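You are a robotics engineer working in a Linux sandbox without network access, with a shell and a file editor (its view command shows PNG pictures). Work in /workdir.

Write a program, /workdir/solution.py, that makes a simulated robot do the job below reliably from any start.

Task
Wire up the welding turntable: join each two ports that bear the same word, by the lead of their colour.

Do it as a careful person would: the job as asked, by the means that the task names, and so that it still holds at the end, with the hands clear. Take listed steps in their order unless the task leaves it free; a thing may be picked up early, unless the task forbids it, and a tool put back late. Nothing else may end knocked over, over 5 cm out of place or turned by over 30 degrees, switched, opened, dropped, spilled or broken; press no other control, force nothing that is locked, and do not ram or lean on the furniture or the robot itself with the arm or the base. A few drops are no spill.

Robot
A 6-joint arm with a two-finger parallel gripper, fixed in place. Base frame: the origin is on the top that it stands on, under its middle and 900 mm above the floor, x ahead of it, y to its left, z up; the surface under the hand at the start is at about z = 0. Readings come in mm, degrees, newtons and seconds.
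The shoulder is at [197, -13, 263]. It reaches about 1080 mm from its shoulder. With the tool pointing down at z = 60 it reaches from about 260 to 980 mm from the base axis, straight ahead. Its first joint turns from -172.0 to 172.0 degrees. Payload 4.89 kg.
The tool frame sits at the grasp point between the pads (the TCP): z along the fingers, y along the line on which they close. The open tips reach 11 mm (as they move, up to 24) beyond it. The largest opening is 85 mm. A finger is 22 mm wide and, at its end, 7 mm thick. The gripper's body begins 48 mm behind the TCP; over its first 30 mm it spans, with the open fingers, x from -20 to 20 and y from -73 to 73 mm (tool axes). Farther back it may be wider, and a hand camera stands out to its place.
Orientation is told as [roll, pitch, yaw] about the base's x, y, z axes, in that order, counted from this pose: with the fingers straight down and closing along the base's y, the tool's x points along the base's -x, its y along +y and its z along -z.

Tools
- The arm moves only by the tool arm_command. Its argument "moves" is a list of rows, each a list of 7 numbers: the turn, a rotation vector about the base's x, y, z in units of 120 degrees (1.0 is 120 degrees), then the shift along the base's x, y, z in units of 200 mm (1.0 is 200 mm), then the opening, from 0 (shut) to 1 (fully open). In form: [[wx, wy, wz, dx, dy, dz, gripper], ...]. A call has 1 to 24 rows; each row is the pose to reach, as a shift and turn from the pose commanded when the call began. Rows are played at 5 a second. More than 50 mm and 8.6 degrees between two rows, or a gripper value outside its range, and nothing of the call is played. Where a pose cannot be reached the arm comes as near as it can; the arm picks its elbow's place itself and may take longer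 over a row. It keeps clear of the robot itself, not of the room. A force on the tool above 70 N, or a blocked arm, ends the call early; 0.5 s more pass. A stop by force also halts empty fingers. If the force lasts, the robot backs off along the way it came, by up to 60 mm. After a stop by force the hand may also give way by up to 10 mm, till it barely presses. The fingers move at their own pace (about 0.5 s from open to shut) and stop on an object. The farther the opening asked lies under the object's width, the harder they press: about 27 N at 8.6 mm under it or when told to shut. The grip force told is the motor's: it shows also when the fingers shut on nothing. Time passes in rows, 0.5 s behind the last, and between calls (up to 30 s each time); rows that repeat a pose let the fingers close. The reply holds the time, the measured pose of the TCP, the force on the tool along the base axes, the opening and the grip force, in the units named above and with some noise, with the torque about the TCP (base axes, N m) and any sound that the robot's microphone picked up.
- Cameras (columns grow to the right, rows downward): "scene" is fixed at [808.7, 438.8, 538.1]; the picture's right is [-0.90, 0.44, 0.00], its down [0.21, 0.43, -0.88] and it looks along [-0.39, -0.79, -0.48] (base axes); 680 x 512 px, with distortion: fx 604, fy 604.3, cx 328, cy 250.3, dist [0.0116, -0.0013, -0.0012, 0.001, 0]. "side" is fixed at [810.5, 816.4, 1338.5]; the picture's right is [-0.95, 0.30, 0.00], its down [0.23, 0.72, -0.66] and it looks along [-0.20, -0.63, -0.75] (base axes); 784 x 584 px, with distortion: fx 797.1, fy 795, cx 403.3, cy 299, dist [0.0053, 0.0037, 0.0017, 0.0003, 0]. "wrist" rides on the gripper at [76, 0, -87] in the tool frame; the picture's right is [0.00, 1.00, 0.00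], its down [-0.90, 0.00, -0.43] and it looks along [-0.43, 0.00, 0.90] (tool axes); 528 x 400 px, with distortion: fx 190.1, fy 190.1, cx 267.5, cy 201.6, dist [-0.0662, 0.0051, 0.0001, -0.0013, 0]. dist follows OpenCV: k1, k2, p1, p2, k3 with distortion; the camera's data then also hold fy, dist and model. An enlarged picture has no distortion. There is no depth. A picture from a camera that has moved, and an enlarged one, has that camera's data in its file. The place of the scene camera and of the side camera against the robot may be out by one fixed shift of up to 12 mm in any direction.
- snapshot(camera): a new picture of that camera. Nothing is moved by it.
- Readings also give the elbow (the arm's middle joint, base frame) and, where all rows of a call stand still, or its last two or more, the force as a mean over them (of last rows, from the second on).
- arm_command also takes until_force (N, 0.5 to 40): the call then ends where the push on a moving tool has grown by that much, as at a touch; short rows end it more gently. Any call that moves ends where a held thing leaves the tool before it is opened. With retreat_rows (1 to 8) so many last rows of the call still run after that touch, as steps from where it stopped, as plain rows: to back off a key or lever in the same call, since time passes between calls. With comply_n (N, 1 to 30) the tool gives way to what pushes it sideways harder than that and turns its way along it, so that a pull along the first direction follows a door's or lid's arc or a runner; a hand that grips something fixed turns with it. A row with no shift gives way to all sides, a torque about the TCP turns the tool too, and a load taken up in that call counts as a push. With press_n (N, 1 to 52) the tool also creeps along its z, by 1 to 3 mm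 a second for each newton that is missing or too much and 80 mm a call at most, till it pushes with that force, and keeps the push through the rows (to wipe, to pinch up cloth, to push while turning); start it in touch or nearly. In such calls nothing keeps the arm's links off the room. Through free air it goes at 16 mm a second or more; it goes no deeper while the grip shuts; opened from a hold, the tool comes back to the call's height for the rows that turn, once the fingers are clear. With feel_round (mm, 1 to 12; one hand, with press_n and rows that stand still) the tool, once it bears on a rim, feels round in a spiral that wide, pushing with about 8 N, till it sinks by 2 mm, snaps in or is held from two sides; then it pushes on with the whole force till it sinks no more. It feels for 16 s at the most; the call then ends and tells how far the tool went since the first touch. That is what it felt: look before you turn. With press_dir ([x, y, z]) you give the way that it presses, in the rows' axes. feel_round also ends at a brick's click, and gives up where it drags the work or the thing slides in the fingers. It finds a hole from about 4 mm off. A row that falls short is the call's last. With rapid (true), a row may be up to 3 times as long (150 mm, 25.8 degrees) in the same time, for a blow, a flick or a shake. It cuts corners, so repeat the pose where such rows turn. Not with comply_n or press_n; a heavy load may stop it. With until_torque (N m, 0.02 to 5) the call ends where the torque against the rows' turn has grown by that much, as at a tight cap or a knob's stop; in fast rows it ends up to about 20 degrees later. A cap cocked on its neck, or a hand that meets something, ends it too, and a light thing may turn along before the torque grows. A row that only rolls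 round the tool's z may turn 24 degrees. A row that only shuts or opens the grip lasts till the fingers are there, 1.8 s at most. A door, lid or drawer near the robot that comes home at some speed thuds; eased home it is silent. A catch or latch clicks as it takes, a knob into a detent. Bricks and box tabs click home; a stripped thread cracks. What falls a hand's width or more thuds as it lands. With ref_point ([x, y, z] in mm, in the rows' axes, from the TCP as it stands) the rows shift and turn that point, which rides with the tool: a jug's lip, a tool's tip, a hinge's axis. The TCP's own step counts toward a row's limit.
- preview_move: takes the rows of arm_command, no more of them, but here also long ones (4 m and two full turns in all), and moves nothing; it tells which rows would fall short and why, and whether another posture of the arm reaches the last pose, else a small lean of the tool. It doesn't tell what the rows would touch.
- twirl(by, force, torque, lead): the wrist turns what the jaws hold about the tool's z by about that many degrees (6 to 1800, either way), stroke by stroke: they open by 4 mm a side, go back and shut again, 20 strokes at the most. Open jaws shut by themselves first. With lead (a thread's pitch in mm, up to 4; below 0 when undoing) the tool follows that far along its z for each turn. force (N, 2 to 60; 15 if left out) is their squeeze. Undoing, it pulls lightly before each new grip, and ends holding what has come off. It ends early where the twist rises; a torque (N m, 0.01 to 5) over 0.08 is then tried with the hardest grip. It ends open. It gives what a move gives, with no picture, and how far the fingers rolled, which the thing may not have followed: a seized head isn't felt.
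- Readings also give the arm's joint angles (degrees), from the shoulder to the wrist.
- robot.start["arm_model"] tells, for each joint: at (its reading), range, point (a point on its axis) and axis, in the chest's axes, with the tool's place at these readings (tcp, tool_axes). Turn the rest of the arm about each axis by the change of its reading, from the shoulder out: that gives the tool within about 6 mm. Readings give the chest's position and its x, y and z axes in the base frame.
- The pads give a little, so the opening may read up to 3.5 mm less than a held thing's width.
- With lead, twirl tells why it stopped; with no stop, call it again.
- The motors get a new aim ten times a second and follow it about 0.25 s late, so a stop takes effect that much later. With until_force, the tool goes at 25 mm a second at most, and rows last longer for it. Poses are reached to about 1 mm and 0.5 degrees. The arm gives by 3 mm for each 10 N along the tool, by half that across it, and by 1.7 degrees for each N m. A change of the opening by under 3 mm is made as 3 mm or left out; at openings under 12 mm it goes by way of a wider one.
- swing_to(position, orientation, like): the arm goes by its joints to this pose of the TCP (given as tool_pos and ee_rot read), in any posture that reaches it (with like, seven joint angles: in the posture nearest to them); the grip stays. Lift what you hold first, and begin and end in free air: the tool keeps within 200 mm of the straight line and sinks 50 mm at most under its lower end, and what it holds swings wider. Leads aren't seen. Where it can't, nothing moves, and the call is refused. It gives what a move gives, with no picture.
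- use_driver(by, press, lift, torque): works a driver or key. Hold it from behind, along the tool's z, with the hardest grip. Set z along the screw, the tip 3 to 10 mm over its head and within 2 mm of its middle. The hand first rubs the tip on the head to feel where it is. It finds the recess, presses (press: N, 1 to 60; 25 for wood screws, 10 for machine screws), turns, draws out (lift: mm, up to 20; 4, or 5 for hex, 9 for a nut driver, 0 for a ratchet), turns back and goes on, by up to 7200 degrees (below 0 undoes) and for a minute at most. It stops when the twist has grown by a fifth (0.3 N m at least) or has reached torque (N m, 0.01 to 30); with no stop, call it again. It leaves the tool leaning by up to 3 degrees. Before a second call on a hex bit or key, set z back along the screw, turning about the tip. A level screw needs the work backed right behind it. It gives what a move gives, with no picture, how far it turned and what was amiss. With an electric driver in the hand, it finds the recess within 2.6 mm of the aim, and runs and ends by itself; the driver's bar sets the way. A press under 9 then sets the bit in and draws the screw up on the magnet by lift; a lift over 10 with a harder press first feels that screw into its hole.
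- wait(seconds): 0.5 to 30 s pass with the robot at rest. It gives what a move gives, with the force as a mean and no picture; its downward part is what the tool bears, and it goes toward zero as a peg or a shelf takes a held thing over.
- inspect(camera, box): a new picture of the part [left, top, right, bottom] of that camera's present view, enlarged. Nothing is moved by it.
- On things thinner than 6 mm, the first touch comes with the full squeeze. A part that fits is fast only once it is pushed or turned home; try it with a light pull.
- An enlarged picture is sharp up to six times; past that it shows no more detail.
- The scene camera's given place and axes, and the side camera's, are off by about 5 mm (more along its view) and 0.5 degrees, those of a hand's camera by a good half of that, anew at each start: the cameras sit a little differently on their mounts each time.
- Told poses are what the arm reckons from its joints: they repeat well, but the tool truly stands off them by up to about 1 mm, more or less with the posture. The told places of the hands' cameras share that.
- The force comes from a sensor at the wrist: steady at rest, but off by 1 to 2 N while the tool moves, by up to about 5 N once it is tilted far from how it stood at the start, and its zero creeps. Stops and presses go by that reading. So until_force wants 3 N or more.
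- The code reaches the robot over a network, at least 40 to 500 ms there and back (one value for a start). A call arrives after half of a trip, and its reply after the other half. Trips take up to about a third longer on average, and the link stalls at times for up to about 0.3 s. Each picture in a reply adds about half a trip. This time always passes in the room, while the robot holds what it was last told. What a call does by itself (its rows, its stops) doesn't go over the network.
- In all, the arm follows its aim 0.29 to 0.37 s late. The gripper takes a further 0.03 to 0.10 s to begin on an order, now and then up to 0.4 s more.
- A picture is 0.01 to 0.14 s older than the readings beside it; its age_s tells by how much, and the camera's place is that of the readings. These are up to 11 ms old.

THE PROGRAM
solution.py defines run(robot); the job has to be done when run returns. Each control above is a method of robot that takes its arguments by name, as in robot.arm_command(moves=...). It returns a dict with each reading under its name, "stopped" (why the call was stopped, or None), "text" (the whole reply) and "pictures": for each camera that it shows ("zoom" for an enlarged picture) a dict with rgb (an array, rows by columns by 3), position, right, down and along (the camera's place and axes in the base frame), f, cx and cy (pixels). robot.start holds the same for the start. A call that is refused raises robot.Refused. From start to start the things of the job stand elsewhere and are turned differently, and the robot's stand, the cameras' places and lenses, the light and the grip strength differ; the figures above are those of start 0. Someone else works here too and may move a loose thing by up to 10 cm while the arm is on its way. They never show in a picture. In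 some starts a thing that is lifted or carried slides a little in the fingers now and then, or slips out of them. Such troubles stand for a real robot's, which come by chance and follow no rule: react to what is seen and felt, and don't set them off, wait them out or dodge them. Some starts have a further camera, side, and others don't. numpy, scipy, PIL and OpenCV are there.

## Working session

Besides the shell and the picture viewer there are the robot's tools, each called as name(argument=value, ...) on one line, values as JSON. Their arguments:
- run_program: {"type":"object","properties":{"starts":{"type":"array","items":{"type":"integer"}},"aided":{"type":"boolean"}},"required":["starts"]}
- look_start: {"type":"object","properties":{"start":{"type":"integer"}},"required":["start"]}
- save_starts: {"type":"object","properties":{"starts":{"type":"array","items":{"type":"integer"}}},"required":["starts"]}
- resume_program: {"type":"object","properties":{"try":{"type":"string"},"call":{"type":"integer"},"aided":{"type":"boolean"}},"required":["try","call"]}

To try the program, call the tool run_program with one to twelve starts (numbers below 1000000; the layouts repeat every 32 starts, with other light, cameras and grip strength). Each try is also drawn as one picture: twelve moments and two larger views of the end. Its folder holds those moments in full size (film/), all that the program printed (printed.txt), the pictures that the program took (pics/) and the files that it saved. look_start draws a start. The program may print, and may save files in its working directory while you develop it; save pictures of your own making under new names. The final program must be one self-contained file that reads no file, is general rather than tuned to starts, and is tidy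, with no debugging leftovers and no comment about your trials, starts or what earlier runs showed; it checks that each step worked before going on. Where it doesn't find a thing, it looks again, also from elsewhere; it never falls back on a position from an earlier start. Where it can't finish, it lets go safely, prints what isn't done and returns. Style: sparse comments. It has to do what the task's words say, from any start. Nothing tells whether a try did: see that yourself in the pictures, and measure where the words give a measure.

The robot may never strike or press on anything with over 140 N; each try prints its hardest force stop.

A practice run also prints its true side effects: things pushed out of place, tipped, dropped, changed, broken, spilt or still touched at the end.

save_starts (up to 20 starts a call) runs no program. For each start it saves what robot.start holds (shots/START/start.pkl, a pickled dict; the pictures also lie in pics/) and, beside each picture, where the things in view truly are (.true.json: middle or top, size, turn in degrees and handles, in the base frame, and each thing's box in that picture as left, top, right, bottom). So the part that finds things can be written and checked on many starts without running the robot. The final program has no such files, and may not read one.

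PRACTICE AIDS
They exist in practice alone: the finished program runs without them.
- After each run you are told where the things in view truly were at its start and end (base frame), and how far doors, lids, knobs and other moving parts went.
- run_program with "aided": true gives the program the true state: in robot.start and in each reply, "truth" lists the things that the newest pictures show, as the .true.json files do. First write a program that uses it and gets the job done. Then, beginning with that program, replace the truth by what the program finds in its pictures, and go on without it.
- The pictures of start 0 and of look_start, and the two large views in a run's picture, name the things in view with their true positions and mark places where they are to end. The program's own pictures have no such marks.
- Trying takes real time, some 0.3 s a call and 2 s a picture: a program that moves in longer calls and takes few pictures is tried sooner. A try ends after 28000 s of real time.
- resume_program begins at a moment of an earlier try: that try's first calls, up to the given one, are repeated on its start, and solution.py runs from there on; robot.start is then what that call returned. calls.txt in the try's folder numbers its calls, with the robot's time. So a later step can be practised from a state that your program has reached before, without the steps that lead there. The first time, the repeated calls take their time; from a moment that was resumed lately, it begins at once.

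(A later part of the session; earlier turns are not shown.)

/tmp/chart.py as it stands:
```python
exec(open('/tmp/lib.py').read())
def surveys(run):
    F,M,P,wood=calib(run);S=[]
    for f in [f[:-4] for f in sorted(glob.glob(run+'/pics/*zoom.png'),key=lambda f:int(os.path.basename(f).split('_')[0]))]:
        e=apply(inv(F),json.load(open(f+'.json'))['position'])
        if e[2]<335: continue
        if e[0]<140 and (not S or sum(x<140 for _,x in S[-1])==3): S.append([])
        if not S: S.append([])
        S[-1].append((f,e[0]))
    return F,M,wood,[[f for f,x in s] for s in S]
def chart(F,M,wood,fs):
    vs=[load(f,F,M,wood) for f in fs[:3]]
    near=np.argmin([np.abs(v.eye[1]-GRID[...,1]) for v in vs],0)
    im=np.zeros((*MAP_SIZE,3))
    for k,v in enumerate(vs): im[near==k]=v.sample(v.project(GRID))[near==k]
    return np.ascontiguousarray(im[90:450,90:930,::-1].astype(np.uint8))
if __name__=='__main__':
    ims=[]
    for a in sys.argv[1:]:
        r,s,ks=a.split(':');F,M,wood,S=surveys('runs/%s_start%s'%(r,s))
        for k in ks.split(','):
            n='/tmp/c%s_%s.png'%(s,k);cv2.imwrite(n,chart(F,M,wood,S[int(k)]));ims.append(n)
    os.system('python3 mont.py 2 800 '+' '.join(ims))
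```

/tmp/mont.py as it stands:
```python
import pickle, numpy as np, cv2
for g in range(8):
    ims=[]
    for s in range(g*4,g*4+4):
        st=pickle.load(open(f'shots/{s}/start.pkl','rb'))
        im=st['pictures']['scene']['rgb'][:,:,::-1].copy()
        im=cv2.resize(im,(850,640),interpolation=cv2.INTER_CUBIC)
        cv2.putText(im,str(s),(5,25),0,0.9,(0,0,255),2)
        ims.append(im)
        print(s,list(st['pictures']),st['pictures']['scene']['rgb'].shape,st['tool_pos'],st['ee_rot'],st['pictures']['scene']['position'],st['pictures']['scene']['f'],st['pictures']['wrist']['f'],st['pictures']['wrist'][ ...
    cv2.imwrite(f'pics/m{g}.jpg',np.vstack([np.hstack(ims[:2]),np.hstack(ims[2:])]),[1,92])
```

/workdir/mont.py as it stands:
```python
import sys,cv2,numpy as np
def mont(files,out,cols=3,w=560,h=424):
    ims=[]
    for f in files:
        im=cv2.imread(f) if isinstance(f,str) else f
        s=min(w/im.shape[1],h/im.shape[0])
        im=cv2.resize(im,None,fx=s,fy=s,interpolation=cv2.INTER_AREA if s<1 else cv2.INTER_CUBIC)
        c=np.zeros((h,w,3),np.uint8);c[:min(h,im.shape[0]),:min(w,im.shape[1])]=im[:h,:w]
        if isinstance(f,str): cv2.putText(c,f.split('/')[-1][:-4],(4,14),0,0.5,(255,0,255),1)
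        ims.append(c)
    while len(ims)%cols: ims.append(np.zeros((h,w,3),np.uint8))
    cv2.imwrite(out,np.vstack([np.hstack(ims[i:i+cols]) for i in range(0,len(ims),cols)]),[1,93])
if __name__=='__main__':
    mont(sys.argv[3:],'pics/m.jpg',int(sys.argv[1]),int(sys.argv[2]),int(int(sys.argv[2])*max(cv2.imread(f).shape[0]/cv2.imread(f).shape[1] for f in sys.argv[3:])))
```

run_program(starts=[1181,1155,1160,1167,1168,1170,1175,1213])

```text
start 1181: the program ran to its end; ended at 871 s after 352 calls; force stops 0; side effects: none; picture: runs/038_start1181/film.png
truly, at the start (base frame, mm): red lead middle [544.0, 298.0, 3.0]; red plug middle [723.0, 299.0, 7.0], turned -90.0 degrees; red plug middle [365.0, 296.0, 7.0], turned -90.0 degrees; yellow lead middle [389.0, 170.0, 3.0]; yellow plug middle [578.0, 168.0, 7.0], turned -91.0 degrees; yellow plug middle [200.0, 173.0, 7.0], turned -91.0 degrees; blue lead middle [478.0, 351.0, 3.0]; blue plug middle [667.0, 349.0, 7.0], turned -90.0 degrees; blue plug middle [289.0, 352.0, 7.0], turned -90.0 degrees; green lead middle [449.0, 262.0, 3.0]; green plug middle [637.0, 274.0, 7.0], turned -86.0 degrees; green plug middle [260.0, 250.0, 7.0], turned -86.0 degrees; vice jaw middle [80.0, 390.0, 70.0], slid to 0.0 (shut 0.0, open 80.0); vice screw bar middle [80.0, 465.0, 46.0], turned to -0.0 degrees (shut 0.0, open 200.0)
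truly, at the end (base frame, mm): red lead middle [660.0, 234.0, 28.0]; red plug middle [746.0, 144.0, 40.0], turned -179.0 degrees; red plug middle [586.0, 144.0, 40.0], turned 0.0 degrees; yellow lead middle [592.0, 238.0, 25.0]; yellow plug middle [659.0, 134.0, 40.0], turned -180.0 degrees; yellow plug middle [538.0, 134.0, 40.0], turned 0.0 degrees; blue lead middle [396.0, 240.0, 28.0]; blue plug middle [442.0, 134.0, 40.0], turned -180.0 degrees; blue plug middle [360.0, 134.0, 40.0], turned 0.0 degrees; green lead middle [380.0, 225.0, 27.0]; green plug middle [490.0, 134.0, 40.0], turned -180.0 degrees; green plug middle [280.0, 134.0, 40.0], turned 1.0 degrees; vice jaw middle [80.0, 390.0, 70.0], slid to 0.0 (shut 0.0, open 80.0); vice screw bar middle [80.0, 465.0, 46.0], turned to -0.0 degrees (shut 0.0, open 200.0); right workbench drawer middle [321.0, 205.0, -122.0], slid to 0.0 (shut 0.0, open 415.0)
truly, parts that move: vice jaw slides from 0 (shut) to 80 (open) mm: 0 at the start, 0 to 0 on the way, 0 at the end; vice screw bar turns from 0 (shut) to 200 (open) degrees: -0 at the start, -0 to -0 on the way, -0 at the end; right workbench drawer slides from 0 (shut) to 415 (open) mm: 0 at the start, 0 to 0 on the way, 0 at the end; left workbench drawer slides from 0 (shut) to 415 (open) mm: 0 at the start, 0 to 0 on the way, 0 at the end
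setbacks {'y0': 1, 'g0': 2} presses 0 gaps -0.16392706467770335 0.16806693409866552

start 1155: the program ran to its end; ended at 1043 s after 391 calls; force stops 0; side effects: none; picture: runs/038_start1155/film.png
truly, at the start (base frame, mm): red lead middle [591.0, -163.0, 3.0]; red plug middle [719.0, -288.0, 7.0], turned -134.0 degrees; red plug middle [463.0, -38.0, 7.0], turned -134.0 degrees; yellow lead middle [415.0, -172.0, 3.0]; yellow plug middle [531.0, -318.0, 7.0], turned -136.0 degrees; yellow plug middle [296.0, -27.0, 7.0], turned -134.0 degrees; blue lead middle [614.0, -103.0, 3.0]; blue plug middle [738.0, -245.0, 7.0], turned -139.0 degrees; blue plug middle [489.0, 39.0, 7.0], turned -139.0 degrees; green lead middle [509.0, -253.0, 5.0]; green plug middle [661.0, -366.0, 7.0], turned -126.0 degrees; green plug middle [352.0, -150.0, 8.0], turned -127.0 degrees; hammer middle [198.0, -368.0, 16.0], turned -45.0 degrees
truly, at the end (base frame, mm): red lead middle [633.0, -300.0, 30.0]; red plug middle [630.0, -425.0, 40.0], turned 136.0 degrees; red plug middle [516.0, -312.0, 40.0], turned -44.0 degrees; yellow lead middle [587.0, -251.0, 30.0]; yellow plug middle [561.0, -371.0, 40.0], turned 134.0 degrees; yellow plug middle [475.0, -285.0, 40.0], turned 135.0 degrees; blue lead middle [450.0, -109.0, 33.0]; blue plug middle [407.0, -218.0, 40.0], turned 135.0 degrees; blue plug middle [349.0, -160.0, 40.0], turned -45.0 degrees; green lead middle [426.0, -111.0, 25.0]; green plug middle [441.0, -252.0, 40.0], turned 135.0 degrees; green plug middle [293.0, -103.0, 40.0], turned 135.0 degrees; vice jaw middle [333.0, 220.0, 70.0], slid to 0.0 (shut 0.0, open 80.0); vice screw bar middle [385.0, 272.0, 46.0], turned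 to -0.0 degrees (shut 0.0, open 200.0); right workbench drawer middle [372.0, -82.0, -122.0], slid to 0.0 (shut 0.0, open 415.0)
truly, parts that move: right workbench drawer slides from 0 (shut) to 415 (open) mm: 0 at the start, 0 to 0 on the way, 0 at the end; vice jaw slides from 0 (shut) to 80 (open) mm: 0 at the start, 0 to 0 on the way, 0 at the end; vice screw bar turns from 0 (shut) to 200 (open) degrees: -0 at the start, -0 to -0 on the way, -0 at the end; left workbench drawer slides from 0 (shut) to 415 (open) mm: 0 at the start, 0 to 0 on the way, 0 at the end
setbacks {'y0': 2, 'y1': 2, 'g0': 1, 'g1': 1} presses 0 gaps -0.13146147603425273 0.263586622482002

start 1160: the program ran to its end; ended at 867 s after 364 calls; force stops 0; side effects: none; picture: runs/038_start1160/film.png
truly, at the start (base frame, mm): red lead middle [345.0, 313.0, 3.0]; red plug middle [523.0, 307.0, 7.0], turned -92.0 degrees; red plug middle [166.0, 318.0, 7.0], turned -92.0 degrees; yellow lead middle [361.0, 197.0, 3.0]; yellow plug middle [546.0, 188.0, 7.0], turned -84.0 degrees; yellow plug middle [176.0, 233.0, 7.0], turned -99.0 degrees; blue lead middle [510.0, 346.0, 3.0]; blue plug middle [699.0, 334.0, 7.0], turned -94.0 degrees; blue plug middle [322.0, 359.0, 7.0], turned -94.0 degrees; green lead middle [451.0, 223.0, 5.0]; green plug middle [638.0, 222.0, 7.0], turned -101.0 degrees; green plug middle [276.0, 163.0, 8.0], turned -68.0 degrees; vice screw bar middle [30.0, 465.0, 46.0], turned to -0.0 degrees (shut 0.0, open 200.0); vice jaw middle [30.0, 390.0, 70.0], slid to 0.0 (shut 0.0, open 80.0)
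truly, at the end (base frame, mm): red lead middle [610.0, 234.0, 28.0]; red plug middle [696.0, 144.0, 40.0], turned -180.0 degrees; red plug middle [536.0, 144.0, 40.0], turned 0.0 degrees; yellow lead middle [534.0, 235.0, 24.0]; yellow plug middle [609.0, 134.0, 40.0], turned -179.0 degrees; yellow plug middle [488.0, 134.0, 40.0], turned 0.0 degrees; blue lead middle [345.0, 240.0, 28.0]; blue plug middle [392.0, 134.0, 40.0], turned 180.0 degrees; blue plug middle [310.0, 134.0, 40.0], turned 1.0 degrees; green lead middle [324.0, 221.0, 25.0]; green plug middle [440.0, 134.0, 40.0], turned -180.0 degrees; green plug middle [230.0, 134.0, 40.0], turned 1.0 degrees; vice jaw middle [30.0, 390.0, 70.0], slid to 0.0 (shut 0.0, open 80.0); vice screw bar middle [30.0, 465.0, 46.0], turned to -0.0 degrees (shut 0.0, open 200.0); right workbench drawer middle [271.0, 205.0, -122.0], slid to 0.0 (shut 0.0, open 415.0)
truly, parts that move: vice screw bar turns from 0 (shut) to 200 (open) degrees: -0 at the start, -0 to -0 on the way, -0 at the end; vice jaw slides from 0 (shut) to 80 (open) mm: 0 at the start, 0 to 0 on the way, 0 at the end; right workbench drawer slides from 0 (shut) to 415 (open) mm: 0 at the start, 0 to 0 on the way, 0 at the end; left workbench drawer slides from 0 (shut) to 415 (open) mm: 0 at the start, 0 to 0 on the way, 0 at the end
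setbacks {'y1': 2, 'g0': 2} presses 0 gaps -0.1385467720440811 0.2082412027935765

start 1167: the program ran to its end; ended at 703 s after 313 calls; force stops 0; side effects: none; picture: runs/038_start1167/film.png
truly, at the start (base frame, mm): red lead middle [570.0, -152.0, 3.0]; red plug middle [694.0, -281.0, 7.0], turned -136.0 degrees; red plug middle [446.0, -23.0, 7.0], turned -136.0 degrees; yellow lead middle [423.0, -213.0, 5.0]; yellow plug middle [580.0, -312.0, 8.0], turned -119.0 degrees; yellow plug middle [282.0, -88.0, 8.0], turned -129.0 degrees; blue lead middle [552.0, -74.0, 3.0]; blue plug middle [682.0, -210.0, 7.0], turned -136.0 degrees; blue plug middle [421.0, 63.0, 7.0], turned -136.0 degrees; green lead middle [533.0, -320.0, 5.0]; green plug middle [685.0, -431.0, 7.0], turned -124.0 degrees; green plug middle [395.0, -191.0, 12.0], turned -128.0 degrees; vice jaw middle [333.0, 220.0, 70.0], slid to 0.0 (shut 0.0, open 80.0); vice screw bar middle [385.0, 272.0, 46.0], turned to -0.0 degrees (shut 0.0, open 200.0)
truly, at the end (base frame, mm): red lead middle [633.0, -301.0, 27.0]; red plug middle [630.0, -425.0, 40.0], turned 136.0 degrees; red plug middle [516.0, -312.0, 40.0], turned -45.0 degrees; yellow lead middle [581.0, -247.0, 24.0]; yellow plug middle [561.0, -371.0, 40.0], turned 138.0 degrees; yellow plug middle [475.0, -286.0, 40.0], turned -45.0 degrees; blue lead middle [450.0, -110.0, 29.0]; blue plug middle [407.0, -218.0, 40.0], turned 134.0 degrees; blue plug middle [349.0, -160.0, 40.0], turned -45.0 degrees; green lead middle [421.0, -109.0, 24.0]; green plug middle [441.0, -252.0, 40.0], turned 135.0 degrees; green plug middle [293.0, -103.0, 40.0], turned -44.0 degrees; vice jaw middle [333.0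, 220.0, 70.0], slid to 0.0 (shut 0.0, open 80.0); vice screw bar middle [385.0, 272.0, 46.0], turned to -0.0 degrees (shut 0.0, open 200.0); right workbench drawer middle [372.0, -82.0, -122.0], slid to 0.0 (shut 0.0, open 415.0)
truly, parts that move: vice jaw slides from 0 (shut) to 80 (open) mm: 0 at the start, 0 to 0 on the way, 0 at the end; vice screw bar turns from 0 (shut) to 200 (open) degrees: -0 at the start, -0 to -0 on the way, -0 at the end; right workbench drawer slides from 0 (shut) to 415 (open) mm: 0 at the start, 0 to 0 on the way, 0 at the end; left workbench drawer slides from 0 (shut) to 415 (open) mm: 0 at the start, 0 to 0 on the way, 0 at the end
setbacks {'g0': 1} presses 0 gaps -0.366890771117914 0.2385438678068147

start 1168: the program ran to its end; ended at 927 s after 374 calls; force stops 0; side effects: none; picture: runs/038_start1168/film.png
truly, at the start (base frame, mm): red lead middle [533.0, 276.0, 5.0]; red plug middle [711.0, 291.0, 7.0], turned -89.0 degrees; red plug middle [360.0, 236.0, 8.0], turned -76.0 degrees; yellow lead middle [557.0, 221.0, 3.0]; yellow plug middle [746.0, 221.0, 7.0], turned -90.0 degrees; yellow plug middle [368.0, 221.0, 7.0], turned -88.0 degrees; blue lead middle [462.0, 354.0, 3.0]; blue plug middle [651.0, 338.0, 7.0], turned -95.0 degrees; blue plug middle [274.0, 370.0, 7.0], turned -95.0 degrees; green lead middle [391.0, 281.0, 3.0]; green plug middle [575.0, 241.0, 7.0], turned -102.0 degrees; green plug middle [206.0, 320.0, 7.0], turned -102.0 degrees
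truly, at the end (base frame, mm): red lead middle [610.0, 234.0, 28.0]; red plug middle [696.0, 144.0, 40.0], turned -179.0 degrees; red plug middle [536.0, 144.0, 40.0], turned 0.0 degrees; yellow lead middle [542.0, 238.0, 25.0]; yellow plug middle [609.0, 134.0, 40.0], turned -179.0 degrees; yellow plug middle [488.0, 134.0, 40.0], turned 0.0 degrees; blue lead middle [346.0, 240.0, 27.0]; blue plug middle [392.0, 134.0, 40.0], turned -180.0 degrees; blue plug middle [310.0, 134.0, 40.0], turned 1.0 degrees; green lead middle [331.0, 225.0, 27.0]; green plug middle [440.0, 134.0, 40.0], turned -179.0 degrees; green plug middle [230.0, 134.0, 40.0], turned 0.0 degrees; vice jaw middle [30.0, 390.0, 70.0], slid to 0.0 (shut 0.0, open 80.0); vice screw bar middle [30.0, 465.0, 46.0], turned to -0.0 degrees (shut 0.0, open 200.0); right workbench drawer middle [271.0, 205.0, -122.0], slid to 0.0 (shut 0.0, open 415.0)
truly, parts that move: right workbench drawer slides from 0 (shut) to 415 (open) mm: 0 at the start, 0 to 0 on the way, 0 at the end; left workbench drawer slides from 0 (shut) to 415 (open) mm: 0 at the start, 0 to 0 on the way, 0 at the end; vice jaw slides from 0 (shut) to 80 (open) mm: 0 at the start, 0 to 0 on the way, 0 at the end; vice screw bar turns from 0 (shut) to 200 (open) degrees: -0 at the start, -0 to -0 on the way, -0 at the end
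setbacks {'r1': 1, 'y1': 2, 'g0': 1} presses 0 gaps -0.17256004303770867 0.13400632338105828

start 1170: the program ran to its end; ended at 873 s after 367 calls; force stops 0; side effects: none; picture: runs/038_start1170/film.png
truly, at the start (base frame, mm): red lead middle [497.0, 302.0, 3.0]; red plug middle [676.0, 303.0, 7.0], turned -90.0 degrees; red plug middle [318.0, 301.0, 7.0], turned -90.0 degrees; yellow lead middle [453.0, 191.0, 3.0]; yellow plug middle [642.0, 195.0, 7.0], turned -89.0 degrees; yellow plug middle [264.0, 188.0, 7.0], turned -89.0 degrees; blue lead middle [503.0, 354.0, 3.0]; blue plug middle [691.0, 364.0, 7.0], turned -87.0 degrees; blue plug middle [314.0, 345.0, 7.0], turned -87.0 degrees; green lead middle [349.0, 160.0, 3.0]; green plug middle [537.0, 145.0, 7.0], turned -95.0 degrees; green plug middle [160.0, 175.0, 7.0], turned -95.0 degrees; vice jaw middle [30.0, 390.0, 70.0], slid to 0.0 (shut 0.0, open 80.0); vice screw bar middle [30.0, 465.0, 46.0], turned to -0.0 degrees (shut 0.0, open 200.0)
truly, at the end (base frame, mm): red lead middle [610.0, 234.0, 28.0]; red plug middle [696.0, 144.0, 40.0], turned -179.0 degrees; red plug middle [536.0, 144.0, 40.0], turned 0.0 degrees; yellow lead middle [542.0, 238.0, 26.0]; yellow plug middle [609.0, 134.0, 40.0], turned -180.0 degrees; yellow plug middle [488.0, 134.0, 40.0], turned 0.0 degrees; blue lead middle [346.0, 241.0, 30.0]; blue plug middle [392.0, 134.0, 40.0], turned 180.0 degrees; blue plug middle [310.0, 134.0, 40.0], turned 0.0 degrees; green lead middle [336.0, 224.0, 30.0]; green plug middle [440.0, 134.0, 40.0], turned 0.0 degrees; green plug middle [230.0, 134.0, 40.0], turned -1.0 degrees; vice jaw middle [30.0, 390.0, 70.0], slid to 0.0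 (shut 0.0, open 80.0); vice screw bar middle [30.0, 465.0, 46.0], turned to -0.0 degrees (shut 0.0, open 200.0); right workbench drawer middle [271.0, 205.0, -122.0], slid to 0.0 (shut 0.0, open 415.0)
truly, parts that move: vice jaw slides from 0 (shut) to 80 (open) mm: 0 at the start, 0 to 0 on the way, 0 at the end; vice screw bar turns from 0 (shut) to 200 (open) degrees: -0 at the start, -0 to -0 on the way, -0 at the end; right workbench drawer slides from 0 (shut) to 415 (open) mm: 0 at the start, 0 to 0 on the way, 0 at the end; left workbench drawer slides from 0 (shut) to 415 (open) mm: 0 at the start, 0 to 0 on the way, 0 at the end
setbacks {'g0': 3, 'g1': 4} presses 0 gaps -0.16039938584486413 0.3412388525674828

start 1175: the program ran to its end; ended at 812 s after 343 calls; force stops 0; side effects: none; picture: runs/038_start1175/film.png
truly, at the start (base frame, mm): red lead middle [390.0, 276.0, 3.0]; red plug middle [569.0, 277.0, 7.0], turned -90.0 degrees; red plug middle [211.0, 274.0, 7.0], turned -90.0 degrees; yellow lead middle [514.0, 189.0, 3.0]; yellow plug middle [703.0, 188.0, 7.0], turned -90.0 degrees; yellow plug middle [325.0, 191.0, 7.0], turned -90.0 degrees; blue lead middle [495.0, 353.0, 3.0]; blue plug middle [684.0, 360.0, 7.0], turned -88.0 degrees; blue plug middle [306.0, 346.0, 7.0], turned -88.0 degrees; green lead middle [533.0, 291.0, 3.0]; green plug middle [721.0, 315.0, 7.0], turned -83.0 degrees; green plug middle [346.0, 266.0, 8.0], turned -84.0 degrees
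truly, at the end (base frame, mm): red lead middle [670.0, 236.0, 34.0]; red plug middle [746.0, 144.0, 40.0], turned 179.0 degrees; red plug middle [586.0, 144.0, 40.0], turned -180.0 degrees; yellow lead middle [592.0, 238.0, 26.0]; yellow plug middle [659.0, 134.0, 40.0], turned -180.0 degrees; yellow plug middle [538.0, 134.0, 40.0], turned 0.0 degrees; blue lead middle [396.0, 240.0, 27.0]; blue plug middle [442.0, 134.0, 40.0], turned 180.0 degrees; blue plug middle [360.0, 134.0, 40.0], turned 1.0 degrees; green lead middle [381.0, 225.0, 27.0]; green plug middle [490.0, 134.0, 40.0], turned 180.0 degrees; green plug middle [280.0, 134.0, 40.0], turned 1.0 degrees; vice jaw middle [80.0, 390.0, 70.0], slid to 0.0 (shut 0.0, open 80.0); vice screw bar middle [80.0, 465.0, 46.0], turned to -0.0 degrees (shut 0.0, open 200.0); right workbench drawer middle [321.0, 205.0, -122.0], slid to 0.0 (shut 0.0, open 415.0)
truly, parts that move: right workbench drawer slides from 0 (shut) to 415 (open) mm: 0 at the start, 0 to 0 on the way, 0 at the end; left workbench drawer slides from 0 (shut) to 415 (open) mm: 0 at the start, 0 to 0 on the way, 0 at the end; vice jaw slides from 0 (shut) to 80 (open) mm: 0 at the start, 0 to 0 on the way, 0 at the end; vice screw bar turns from 0 (shut) to 200 (open) degrees: -0 at the start, -0 to -0 on the way, -0 at the end
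setbacks {'r0': 2, 'g0': 1} presses 0 gaps -0.15371057074000974 0.07332470861258744

start 1213: the program ran to its end; ended at 765 s after 332 calls; force stops 0; side effects: none; picture: runs/038_start1213/film.png
truly, at the start (base frame, mm): red lead middle [544.0, 298.0, 3.0]; red plug middle [723.0, 299.0, 7.0], turned -90.0 degrees; red plug middle [365.0, 296.0, 7.0], turned -90.0 degrees; yellow lead middle [389.0, 170.0, 3.0]; yellow plug middle [578.0, 168.0, 7.0], turned -91.0 degrees; yellow plug middle [200.0, 173.0, 7.0], turned -91.0 degrees; blue lead middle [478.0, 351.0, 3.0]; blue plug middle [667.0, 349.0, 7.0], turned -90.0 degrees; blue plug middle [289.0, 352.0, 7.0], turned -90.0 degrees; green lead middle [449.0, 262.0, 3.0]; green plug middle [637.0, 274.0, 7.0], turned -86.0 degrees; green plug middle [260.0, 250.0, 7.0], turned -86.0 degrees; vice jaw middle [80.0, 390.0, 70.0], slid to 0.0 (shut 0.0, open 80.0); vice screw bar middle [80.0, 465.0, 46.0], turned to -0.0 degrees (shut 0.0, open 200.0)
truly, at the end (base frame, mm): red lead middle [660.0, 234.0, 28.0]; red plug middle [746.0, 144.0, 40.0], turned -179.0 degrees; red plug middle [586.0, 144.0, 40.0], turned 0.0 degrees; yellow lead middle [592.0, 238.0, 25.0]; yellow plug middle [659.0, 134.0, 40.0], turned -180.0 degrees; yellow plug middle [538.0, 134.0, 40.0], turned 0.0 degrees; blue lead middle [396.0, 240.0, 28.0]; blue plug middle [442.0, 134.0, 40.0], turned 180.0 degrees; blue plug middle [360.0, 134.0, 40.0], turned 1.0 degrees; green lead middle [381.0, 225.0, 28.0]; green plug middle [490.0, 134.0, 40.0], turned -180.0 degrees; green plug middle [280.0, 134.0, 40.0], turned 0.0 degrees; vice jaw middle [80.0, 390.0, 70.0], slid to 0.0 (shut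 0.0, open 80.0); vice screw bar middle [80.0, 465.0, 46.0], turned to -0.0 degrees (shut 0.0, open 200.0); right workbench drawer middle [321.0, 205.0, -122.0], slid to 0.0 (shut 0.0, open 415.0)
truly, parts that move: vice jaw slides from 0 (shut) to 80 (open) mm: 0 at the start, 0 to 0 on the way, 0 at the end; vice screw bar turns from 0 (shut) to 200 (open) degrees: -0 at the start, -0 to -0 on the way, -0 at the end; right workbench drawer slides from 0 (shut) to 415 (open) mm: 0 at the start, 0 to 0 on the way, 0 at the end; left workbench drawer slides from 0 (shut) to 415 (open) mm: 0 at the start, 0 to 0 on the way, 0 at the end
setbacks {'y0': 1, 'g0': 1} presses 0 gaps -0.1146849164067506 0.14846245171779893
```

```bash
cd /workdir; ./sb.sh 038 1181 1155 1160 1167 1168 1170 1175 1213 | grep -v seats; grep -h -i "hardest\|force" runs/038_start*/printed.txt | head
```

```text
# 1181 0:y0 @40,-72/-91 c6 put90,-102 stop(90,-87,30) | 1:y0 @93,-102/-88 | 2:y1 @114,145/112 c2 | 3:g1 @122,258/94 | 4:tug g0 @160,-18 c7 stop(160,-18,25) blk | 5:tug g0 @153,72 c8 stop(153,72,25) blk | 6:tug g0 @155,-9 c2 stop(155,-9,25) blk put120,20 | 7:g0 @106,20/-114 | 8:r0 @171,-227/-90 | 9:r1 @188,49/84 | 10:b1 @223,228/90 | 11:b0 @224,-112/-74 round213
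# 1155 0:roll stop(19,-80,32) | 1:roll stop(19,147,32) stop(53,147,36) | 2:y0 @35,-95/-95 c6 put120,-95 | 3:y0 @126,-97/-73 | 4:y1 @105,154/109 c4 put90,48 stop(90,42,29) | 5:y1 @84,60/132 c6 put90,-15 | 6:y1 @100,-6/144 | 7:g1 @112,88/108 | 8:tug g0 @132,22 c4 put90,35 | 9:g0 @27,12/-135 | 10:r0 @176,-216/-97 | 11:r1 @194,50/82 | 12:b1 @246,201/86 | 13:b0 @228,-109/-74 round216
# 1160 0:y0 @60,-91/-84 | 1:y1 @89,157/108 c5 stop(96,136,31) | 2:y1 @89,156/108 c6 stop(110,135,25) blk put135,131 stop(129,108,25) | 3:y1 @129,138/98 | 4:g1 @78,169/114 | 5:tug g0 @119,36 c4 put105,54 | 6:g0 @39,-12/-113 c6 back put90,101 stop(90,128,29) | 7:g0 @41,-2/-113 back | 8:r0 @178,-79/-92 | 9:r1 @211,42/77 | 10:b1 @231,145/86 | 11:b0 @226,-112/-74 round214
# 1167 0:y0 @63,-121/-69 | 1:y1 @47,143/123 | 2:g1 @104,38/118 | 3:tug g0 @126,34 c4 put105,51 | 4:g0 @66,-9/-115 c6 back | 5:r0 @164,-190/-91 | 6:r1 @191,53/82 | 7:b1 @214,268/89 | 8:b0 @209,-115/-79 round202
# 1168 0:y0 @93,-292/-90 | 1:y1 @76,120/117 c6 put90,135 | 2:y1 @96,135/112 c3 held?0.41 put90,45 THUD | 3:y1 @93,88/126 | 4:g1 @193,261/78 | 5:tug g0 @148,-6 c0 put150,8 | 6:g0 @141,2/-116 back | 7:r0 @196,-332/-49 | 8:tug r1 @96,14 c0 | 9:tug r1 @98,8 c1 put150,35 | 10:r1 @131,35/104 round206 | 11:b1 @243,192/85 | 12:b0 @222,-114/-75 round210
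# 1170 0:y0 @68,-144/-89 | 1:y1 @88,180/118 | 2:g1 REACH REACH | 3:roll stop(19,-26,32) | 4:g1 REACH REACH REACH REACH | 5:roll stop(23,-24,32) | 6:g1 @82,350/84 | 7:r0 @175,-188/-90 | 8:r1 @190,92/84 | 9:tug g0 @90,50 c0 put90,72 | 10:g0 @57,88/-148 | 11:b1 @217,197/93 | 12:b0 @242,-60/-70 round227
# 1175 0:y0 @60,-195/-90 | 1:y1 @83,143/117 | 2:tug r0 @142,38 c4 put210,-71 stop(208,38,25) | 3:tug r0 @193,21 c3 put210,-253 stop(254,-170,37) stop(253,-168,25) | 4:g1 @176,156/117 | 5:tug g0 @161,103 c6 put90,37 | 6:g0 @203,-5/-95 | 7:r0 @209,-152/-71 | 8:r1 @206,45/80 | 9:b1 @224,173/94 | 10:b0 @260,-88/-65 round242
# 1213 0:y0 @40,-73/-91 c6 put90,-103 | 1:y0 @94,-103/-88 | 2:y1 @113,145/113 | 3:g1 @122,257/94 | 4:tug g0 @154,68 c8 put120,17 | 5:g0 @152,6/-116 | 6:r0 @172,-211/-89 | 7:r1 @199,46/80 | 8:b1 @224,228/90 | 9:b0 @225,-112/-74 round213
```

```bash
cd /workdir; grep -B14 -A5 thud runs/038_start1168/trace.txt | cut -c1-230; echo; grep -A16 "== tug red" runs/038_start1175/trace.txt | grep -v "gap\|loose" | cut -c1-200; python3 /tmp/chart.py 038:1168:2,3 038:1175:2,3,4,5
```

```text
   t237 [102.  111.5 102.1] az112 [  0. -21.] err [ 0.1  0.  -0.1] F [ 0.4  0.9 -0.7] T [-0.06  0.05  0.05] w 28.8 j7 -3 {'until_force': 10} 
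   fits [0.3  0.59 0.7 ]
lying [ 95.6 134.8   8.4] [-17.5   4.4 112.2] 0.7 guess [ 93.4 133.    7.4] [  0.   0. 112.]
grasp [-23.1  -5.1  16.1] [-161.3  -20.    -6.6] 29 True 2.7 0
   t240 [103.9 114.7 102. ] az112 [ -0. -17.] err [-0.1 -0.   0.2] F [ 0.2  1.1 -0.4] T [-0.1   0.01  0.04] w 28.8 j7 -3 {'until_force': 10} 
   t244 [103.9 114.7  27. ] az112 [ -0. -17.] err [ 0.1 -0.1 -0.4] F [-0.2  0.8 -0.1] T [-0.07 -0.05  0.01] w 28.8 j7 -3 {'until_force': 6} 
   t245 [103.9 114.7  26.9] az112 [ -0. -17.] err [ 0.1 -0.1 -0.3] F [-0.1  1.7  0.4] T [-0.19 -0.05  0.03] w 15.1 j7 -3  
   t249 [103.9 114.6  96.6] az112 [ -0. -17.] err [-0.   0.2  0. ] F [ 0.3  1.4 -1.9] T [-0.1   0.06  0.01] w 14.7 j7 -3 {'until_force': 6} 
   fits [0.28 0.25 0.26 0.35 0.39 0.26 0.18 0.09 0.08 0.36 0.37 0.26 0.41 0.23 0.28 0.34 0.23 0.12 0.08 0.08 0.08 0.14 0.13 0.14 0.34 0.25 0.24 0.29 0.13 0.19]
held [-1.1  0.9  1.8] [ 4.1 14.4  0.7] 0.41
put down [90.  44.8 78. ] [ 0.  0. 90.]
   t256 [90.  21.7 94.9] az90 [  0. -21.] err [ 0.1 -0.  -0.1] F [ 0.7  0.8 -2. ] T [0.03 0.08 0.04] w 14.7 j7 9 {'until_force': 6} 
   t259 [90.  21.7 27.1] az90 [  0. -21.] err [ 0.4 -0.   0.9] F [0.3 0.3 0.1] T [0.01 0.02 0.05] w 14.7 j7 9 {'until_force': 6} 
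   t261 [90.  21.7 27.1] az90 [  0. -21.] err [ 0.4 -0.   0.8] F [ 0.8  1.1 -0.4] T [-0.09  0.06  0.05] w 26.0 j7 9  
   t269 [ 90.1  21.7 220. ] az90 [  0. -21.] err [-0. -0.  0.] F [ 0.8  0.4 -2.4] T [0.11 0.08 0.06] w 26.0 j7 9 {'until_force': 6} ['heard: thud']
   t273 [176.4 189.9 273.2] az-180 [0. 0.] err [-0.2 -0.5  0.1] F [-0.3  0.7 -1.2] T [-0.08 -0.08 -0.03] w 26.0 j7 -56  
   t276 [176.4  -0.1 273.2] az-180 [0. 0.] err [-0.2 -0.7 -0.1] F [-0.2  1.5 -1.2] T [-0.2  -0.03 -0.01] w 26.0 j7 -68  
   t278 [ 176.4 -230.1  273.2] az-180 [0. 0.] err [-0.4  0.1 -0.2] F [-0.3  1.3 -1. ] T [-0.15 -0.05  0.01] w 26.0 j7 -75  
   gap yellow -148.0 1.33 -0.25 0
   loose red 1.43 [88. 11.] 88

== tug red 0 [142.3  38.1  24.6] [180.    0.  -87.4] 4.3
   t252 [142.3  38.1 175. ] az-87 [0. 0.] err [-0.1 -0.1  0.4] F [0.2 0.8 0.1] T [-0.11  0.03 -0.02] w 16.5 j7 -165  
   t256 [142.3  38.1  99.6] az-87 [0. 0.] err [ 0.1 -0.3  0.3] F [ 0.5 -0.   0.1] T [0.   0.08 0.01] w 16.5 j7 -165 {'until_force': 10} 
   t258 [142.3  38.1  99.6] az-87 [0. 0.] err [ 0.1 -0.2  0.3] F [ 0.4  0.2 -0.1] T [-0.03  0.06  0.01] w 16.5 j7 -165 {'until_force': 10} 
   t262 [142.3  38.1  24.6] az-87 [0. 0.] err [ 0.1  0.3 -0.1] F [ 0.4  0.5 -0.2] T [-0.08  0.06  0.01] w 16.5 j7 -165 {'until_force': 6} 
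   t263 [142.3  38.2  24.6] az-87 [0. 0.] err [0.  0.2 0. ] F [0.1 0.2 0.6] T [-0.05  0.08 -0.01] w 4.0 j7 -165  
   t264 [142.3  38.2  36.6] az-87 [0. 0.] err [ 0.   0.3 -0.1] F [ 0.6  0.7 -1. ] T [-0.05  0.01 -0.03] w 4.0 j7 -165 {'until_force': 6} 
put down [210.  -70.9  19.4] [  0.   0. -90.]
   t270 [207.6  38.4  36.6] az-89 [0. 0.] err [ 0.3  0.  -0.5] F [-0.5  0.5 -0.5] T [-0.06 -0.01 -0.01] w 4.0 j7 -156 {'until_force': 6} 
   t271 [207.6  38.4  24.9] az-89 [0. 0.] err [ 0.1 -0.4  3.8] F [-0.2  0.2  1.3] T [-0.04  0.11  0.  ] w 4.0 j7 -156 {'until_force': 6} ['stopped in row 1: the force on the tool changed by as much as
   t273 [207.7  38.   28.7] az-89 [-0.  0.] err [ 0.1  0.1 -0.5] F [0.2 0.1 0.6] T [-0.02  0.04  0.01] w 26.0 j7 -156  
   t281 [207.7  38.1 220. ] az-89 [-0.  0.] err [-0.5  0.4 -0.8] F [ 0.3  0.2 -0.8] T [-0.03  0.07 -0.02] w 26.0 j7 -156 {'until_force': 6} 
   t284 [176.2 189.9 273.5] az-180 [0. 0.] err [-0.6  0.5 -0.6] F [ 0.5 -0.2 -0.2] T [ 0.02  0.08 -0.02] w 26.0 j7 -61  
   t286 [176.2  -0.1 273.5] az-180 [0. 0.] err [ 0.3 -0.3 -0.2] F [ 0.3  0.9 -0.1] T [-0.13  0.06  0.  ] w 26.0 j7 -71  
   t289 [ 176.2 -230.1  273.5] az-180 [0. 0.] err [ 0.3  0.5 -0.6] F [0.3 0.1 0.1] T [-0.05  0.05 -0.01] w 26.0 j7 -76  
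--
== tug red 0 [193.2  20.6  24.6] [180.   0. -88.] 2.6
   t300 [193.2  20.6 175. ] az-88 [0. 0.] err [ 0.1  0.1 -0.1] F [0.4 0.2 0.3] T [-0.05  0.07 -0.02] w 17.2 j7 -160  
   t304 [193.2  20.6  99.6] az-88 [0. 0.] err [ 0.3 -0.  -0.2] F [-0.1  0.1  0.3] T [-0.02  0.    0.  ] w 17.2 j7 -160 {'until_force': 10} 
   t306 [193.2  20.6  99.6] az-88 [0. 0.] err [ 0.3 -0.  -0.1] F [ 0.1 -0.   0.3] T [-0.02  0.02  0.  ] w 17.2 j7 -160 {'until_force': 10} 
   t309 [193.2  20.6  24.6] az-88 [0. 0.] err [-0.5  0.3  0.2] F [0.5 0.2 0.5] T [-0.04  0.06  0.  ] w 17.2 j7 -160 {'until_force': 6} 
   t311 [193.1  20.6  24.6] az-88 [0. 0.] err [-0.4  0.2  0.5] F [ 0.4 -0.   1.5] T [-0.01  0.06  0.  ] w 4.0 j7 -160  
   t312 [193.   20.7  36.8] az-88 [0. 0.] err [ 0.2  0.6 -0.4] F [ 0.6  0.8 -0.6] T [-0.09  0.09 -0.03] w 4.0 j7 -160 {'until_force': 6} 
put down [ 210.  -252.8   19.6] [   0.    0. -120.]
   t322 [ 254.2 -170.2   36.8] az-112 [0. 0.] err [-1.2  2.5 -0.1] F [ 0.3 -0.   0. ] T [-0.03  0.09  0.  ] w 4.0 j7 -138 {'until_force': 6} ['stopped in row 7: the force on the tool changed by as muc
   t323 [ 253.  -167.6   36.7] az-112 [ 0. -0.] err [ 0.2 -0.   0.4] F [ 0.1  0.1 -0.1] T [-0.02  0.06 -0.01] w 4.0 j7 -138 {'until_force': 10} 
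   t324 [ 253.  -167.6   24.9] az-112 [ 0. -0.] err [ 0.2 -0.2 10.1] F [0.8 0.5 1.6] T [-0.09  0.1  -0.01] w 4.0 j7 -138 {'until_force': 6} ['stopped in row 1: the force on the tool changed by as much
   t326 [ 253.2 -167.8   35. ] az-112 [ 0. -0.] err [-0.1  1.   0.2] F [0.6 0.6 0.1] T [-0.11  0.1  -0.02] w 26.0 j7 -138  
   t334 [ 253.2 -167.6  220. ] az-112 [ 0. -0.] err [ 0.1  0.4 -0.3] F [ 0.7  0.2 -0.7] T [-0.03  0.12 -0.02] w 26.0 j7 -138 {'until_force': 6} 
   t337 [ 176.2 -230.1  273.5] az-180 [0. 0.] err [ 0.   0.5 -0.4] F [ 0.3 -0.  -0.1] T [ 0.    0.05 -0.01] w 26.0 j7 -77  
   t339 [176.2  -0.1 273.5] az-180 [0. 0.] err [ 0.1  0.2 -0.7] F [ 0.3 -0.  -0.4] T [-0.01  0.05 -0.01] w 26.0 j7 -71  
   t341 [176.2 189.9 273.5] az-180 [0. 0.] err [ 0.1  1.  -0.1] F [ 0.6 -0.5 -0.3] T [ 0.05  0.08 -0.01] w 26.0 j7 -61  
```

View /workdir/pics/m.jpg

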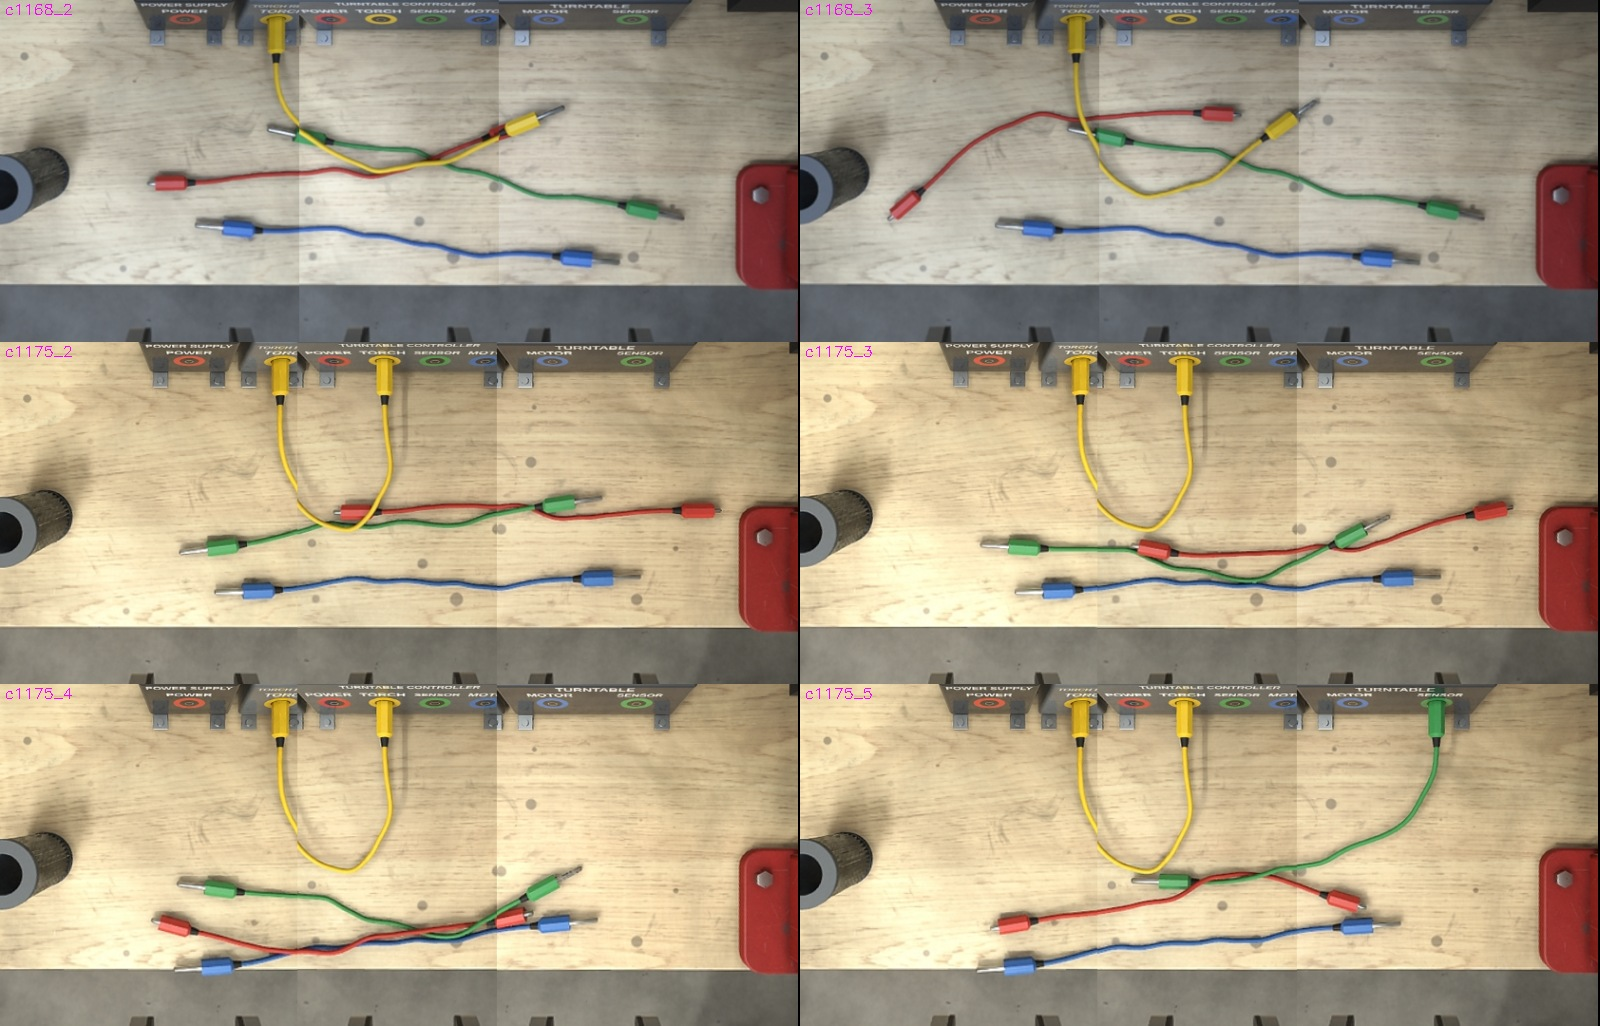

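```bash
cd /workdir; awk '/== take yellow 1/{n++} n==1' runs/038_start1168/trace.txt | head -22 | cut -c1-200; grep -B12 -m1 "== take yellow 1" runs/038_start1168/trace.txt | cut -c1-100; python3 /tmp/chart.py 038:1168:0,1
```

```text
== take yellow 1
   t168 [ 71.4 136.8 175. ] az112 [0. 0.] err [-0.3  0.5  0.4] F [ 0.5  1.  -0.9] T [-0.09  0.06  0.01] w 14.7 j7 -9  
   t172 [ 71.4 136.8 100.4] az112 [0. 0.] err [-0.4 -0.1  0.1] F [-0.2  0.7 -0.5] T [-0.1  -0.02  0.01] w 14.7 j7 -9 {'until_force': 10} 
   fits [0.97]
lying [ 75.8 120.1   6.5] [ -0.3  -0.2 117.1] 0.97 guess [ 77.4 122.    7.4] [  0.   0. 112.]
grasp [16.  -0.1 18. ] [179.7   0.  180. ] 15 False 6.2 0
   t179 [ 71.3 136.8 220. ] az112 [0. 0.] err [-0.2 -0.   0.2] F [-0.3  0.9 -1.7] T [-0.13 -0.07 -0.04] w 14.7 j7 -9 {'until_force': 6} 
   t183 [ 68.8 134.5 179.1] az-47 [-0.  0.] err [0.2 0.  0.4] F [-0.3  0.9 -0.9] T [-0.1  -0.05  0.  ] w 14.7 j7 150  
   t185 [ 68.5 134.3 175. ] az-63 [-0.  0.] err [-0.2 -0.6  0.2] F [-0.2  1.7 -0.8] T [-0.22 -0.03 -0.01] w 14.7 j7 165  
   t189 [ 68.5 134.3 100.5] az-63 [-0.  0.] err [-0.2  0.4 -0.3] F [-0.3  0.6 -0.1] T [-0.08 -0.05  0.02] w 14.7 j7 165 {'until_force': 10} 
   t193 [ 68.5 134.3  25.5] az-63 [-0.  0.] err [ 0.1 -0.   0.4] F [ 0.2  1.2 -0.5] T [-0.15  0.01  0.  ] w 14.7 j7 165 {'until_force': 6} 
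   t194 [ 68.6 134.3  25.6] az-63 [-0.  0.] err [ 0.  -0.   0.3] F [ 0.3  0.9 -1. ] T [-0.13  0.01  0.  ] w 6.1 j7 165  
   t196 [ 68.6 134.2  44.1] az-63 [-0.  0.] err [ 0. -0.  0.] F [ 0.2  1.1 -2.4] T [-0.1  0.   0. ] w 6.1 j7 165 {'until_force': 6} 
put down [ 90.  135.1  26. ] [  0.   0. 120.]
   t198 [ 82.  148.9  44. ] az-60 [0. 0.] err [ 0.7 -0.1 -0.4] F [ 0.4  0.2 -1.3] T [0.   0.04 0.  ] w 6.1 j7 166 {'until_force': 6} 
   t200 [ 82.2 148.9  25.7] az-60 [0. 0.] err [ 0.5 -0.2  1.4] F [1.1 1.7 2.9] T [-0.32  0.1   0.01] w 6.1 j7 166 {'until_force': 6} 
   t202 [ 82.2 148.9  25.7] az-60 [0. 0.] err [0.2 0.1 0.3] F [ 0.9  1.2 -1.4] T [-0.15  0.12  0.02] w 26.0 j7 166  
   t210 [ 82.2 148.9 220. ] az-60 [0. 0.] err [-0.1  0.3  0.3] F [-0.3 -0.2 -1.4] T [ 0.03 -0.02 -0.02] w 26.0 j7 166 {'until_force': 6} 
   t215 [145.  176.2 255.4] az100 [0. 0.] err [-0.   0.3 -0.2] F [ 0.2  0.3 -1.3] T [-0.02  0.03  0.02] w 26.0 j7 18  
   t218 [176.4 189.9 273.2] az-180 [0. 0.] err [0.3 0.6 0.3] F [-0.4  1.2 -0.5] T [-0.17 -0.06  0.01] w 26.0 j7 -56  
   t220 [176.4  -0.1 273.2] az-180 [0. 0.] err [-0.3 -0.4 -0.4] F [ 0.6  1.  -1.4] T [-0.12  0.08  0.02] w 26.0 j7 -68  
   t223 [ 176.4 -230.1  273.2] az-180 [0. 0.] err [ 0.1  0.4 -0.2] F [-0.5  2.  -1.2] T [-0.27 -0.09  0.  ] w 26.0 j7 -75  
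   loose yellow 1.37 [ 83. 108.] 112
   loose green 1.44 [190. 248.] 76
   loose green 1.26 [ 114. -105.] -100
   loose blue 1.44 [ 210. -181.] -92
   loose blue 1.41 [240. 178.] 84
   option red 0 13.0 (0.0, True) 9.0
   option red 1 27.9 None 9.0
   option yellow 1 6.2 (6.2, False) 9.0
   option green 0 21.0 (7.0, False) 9.0
   option green 1 18.0 (0.4, True) 9.0
   option blue 0 50.6 (0.0, True) 9.0
   option blue 1 28.4 (0.0, True) 9.0
== take yellow 1
```

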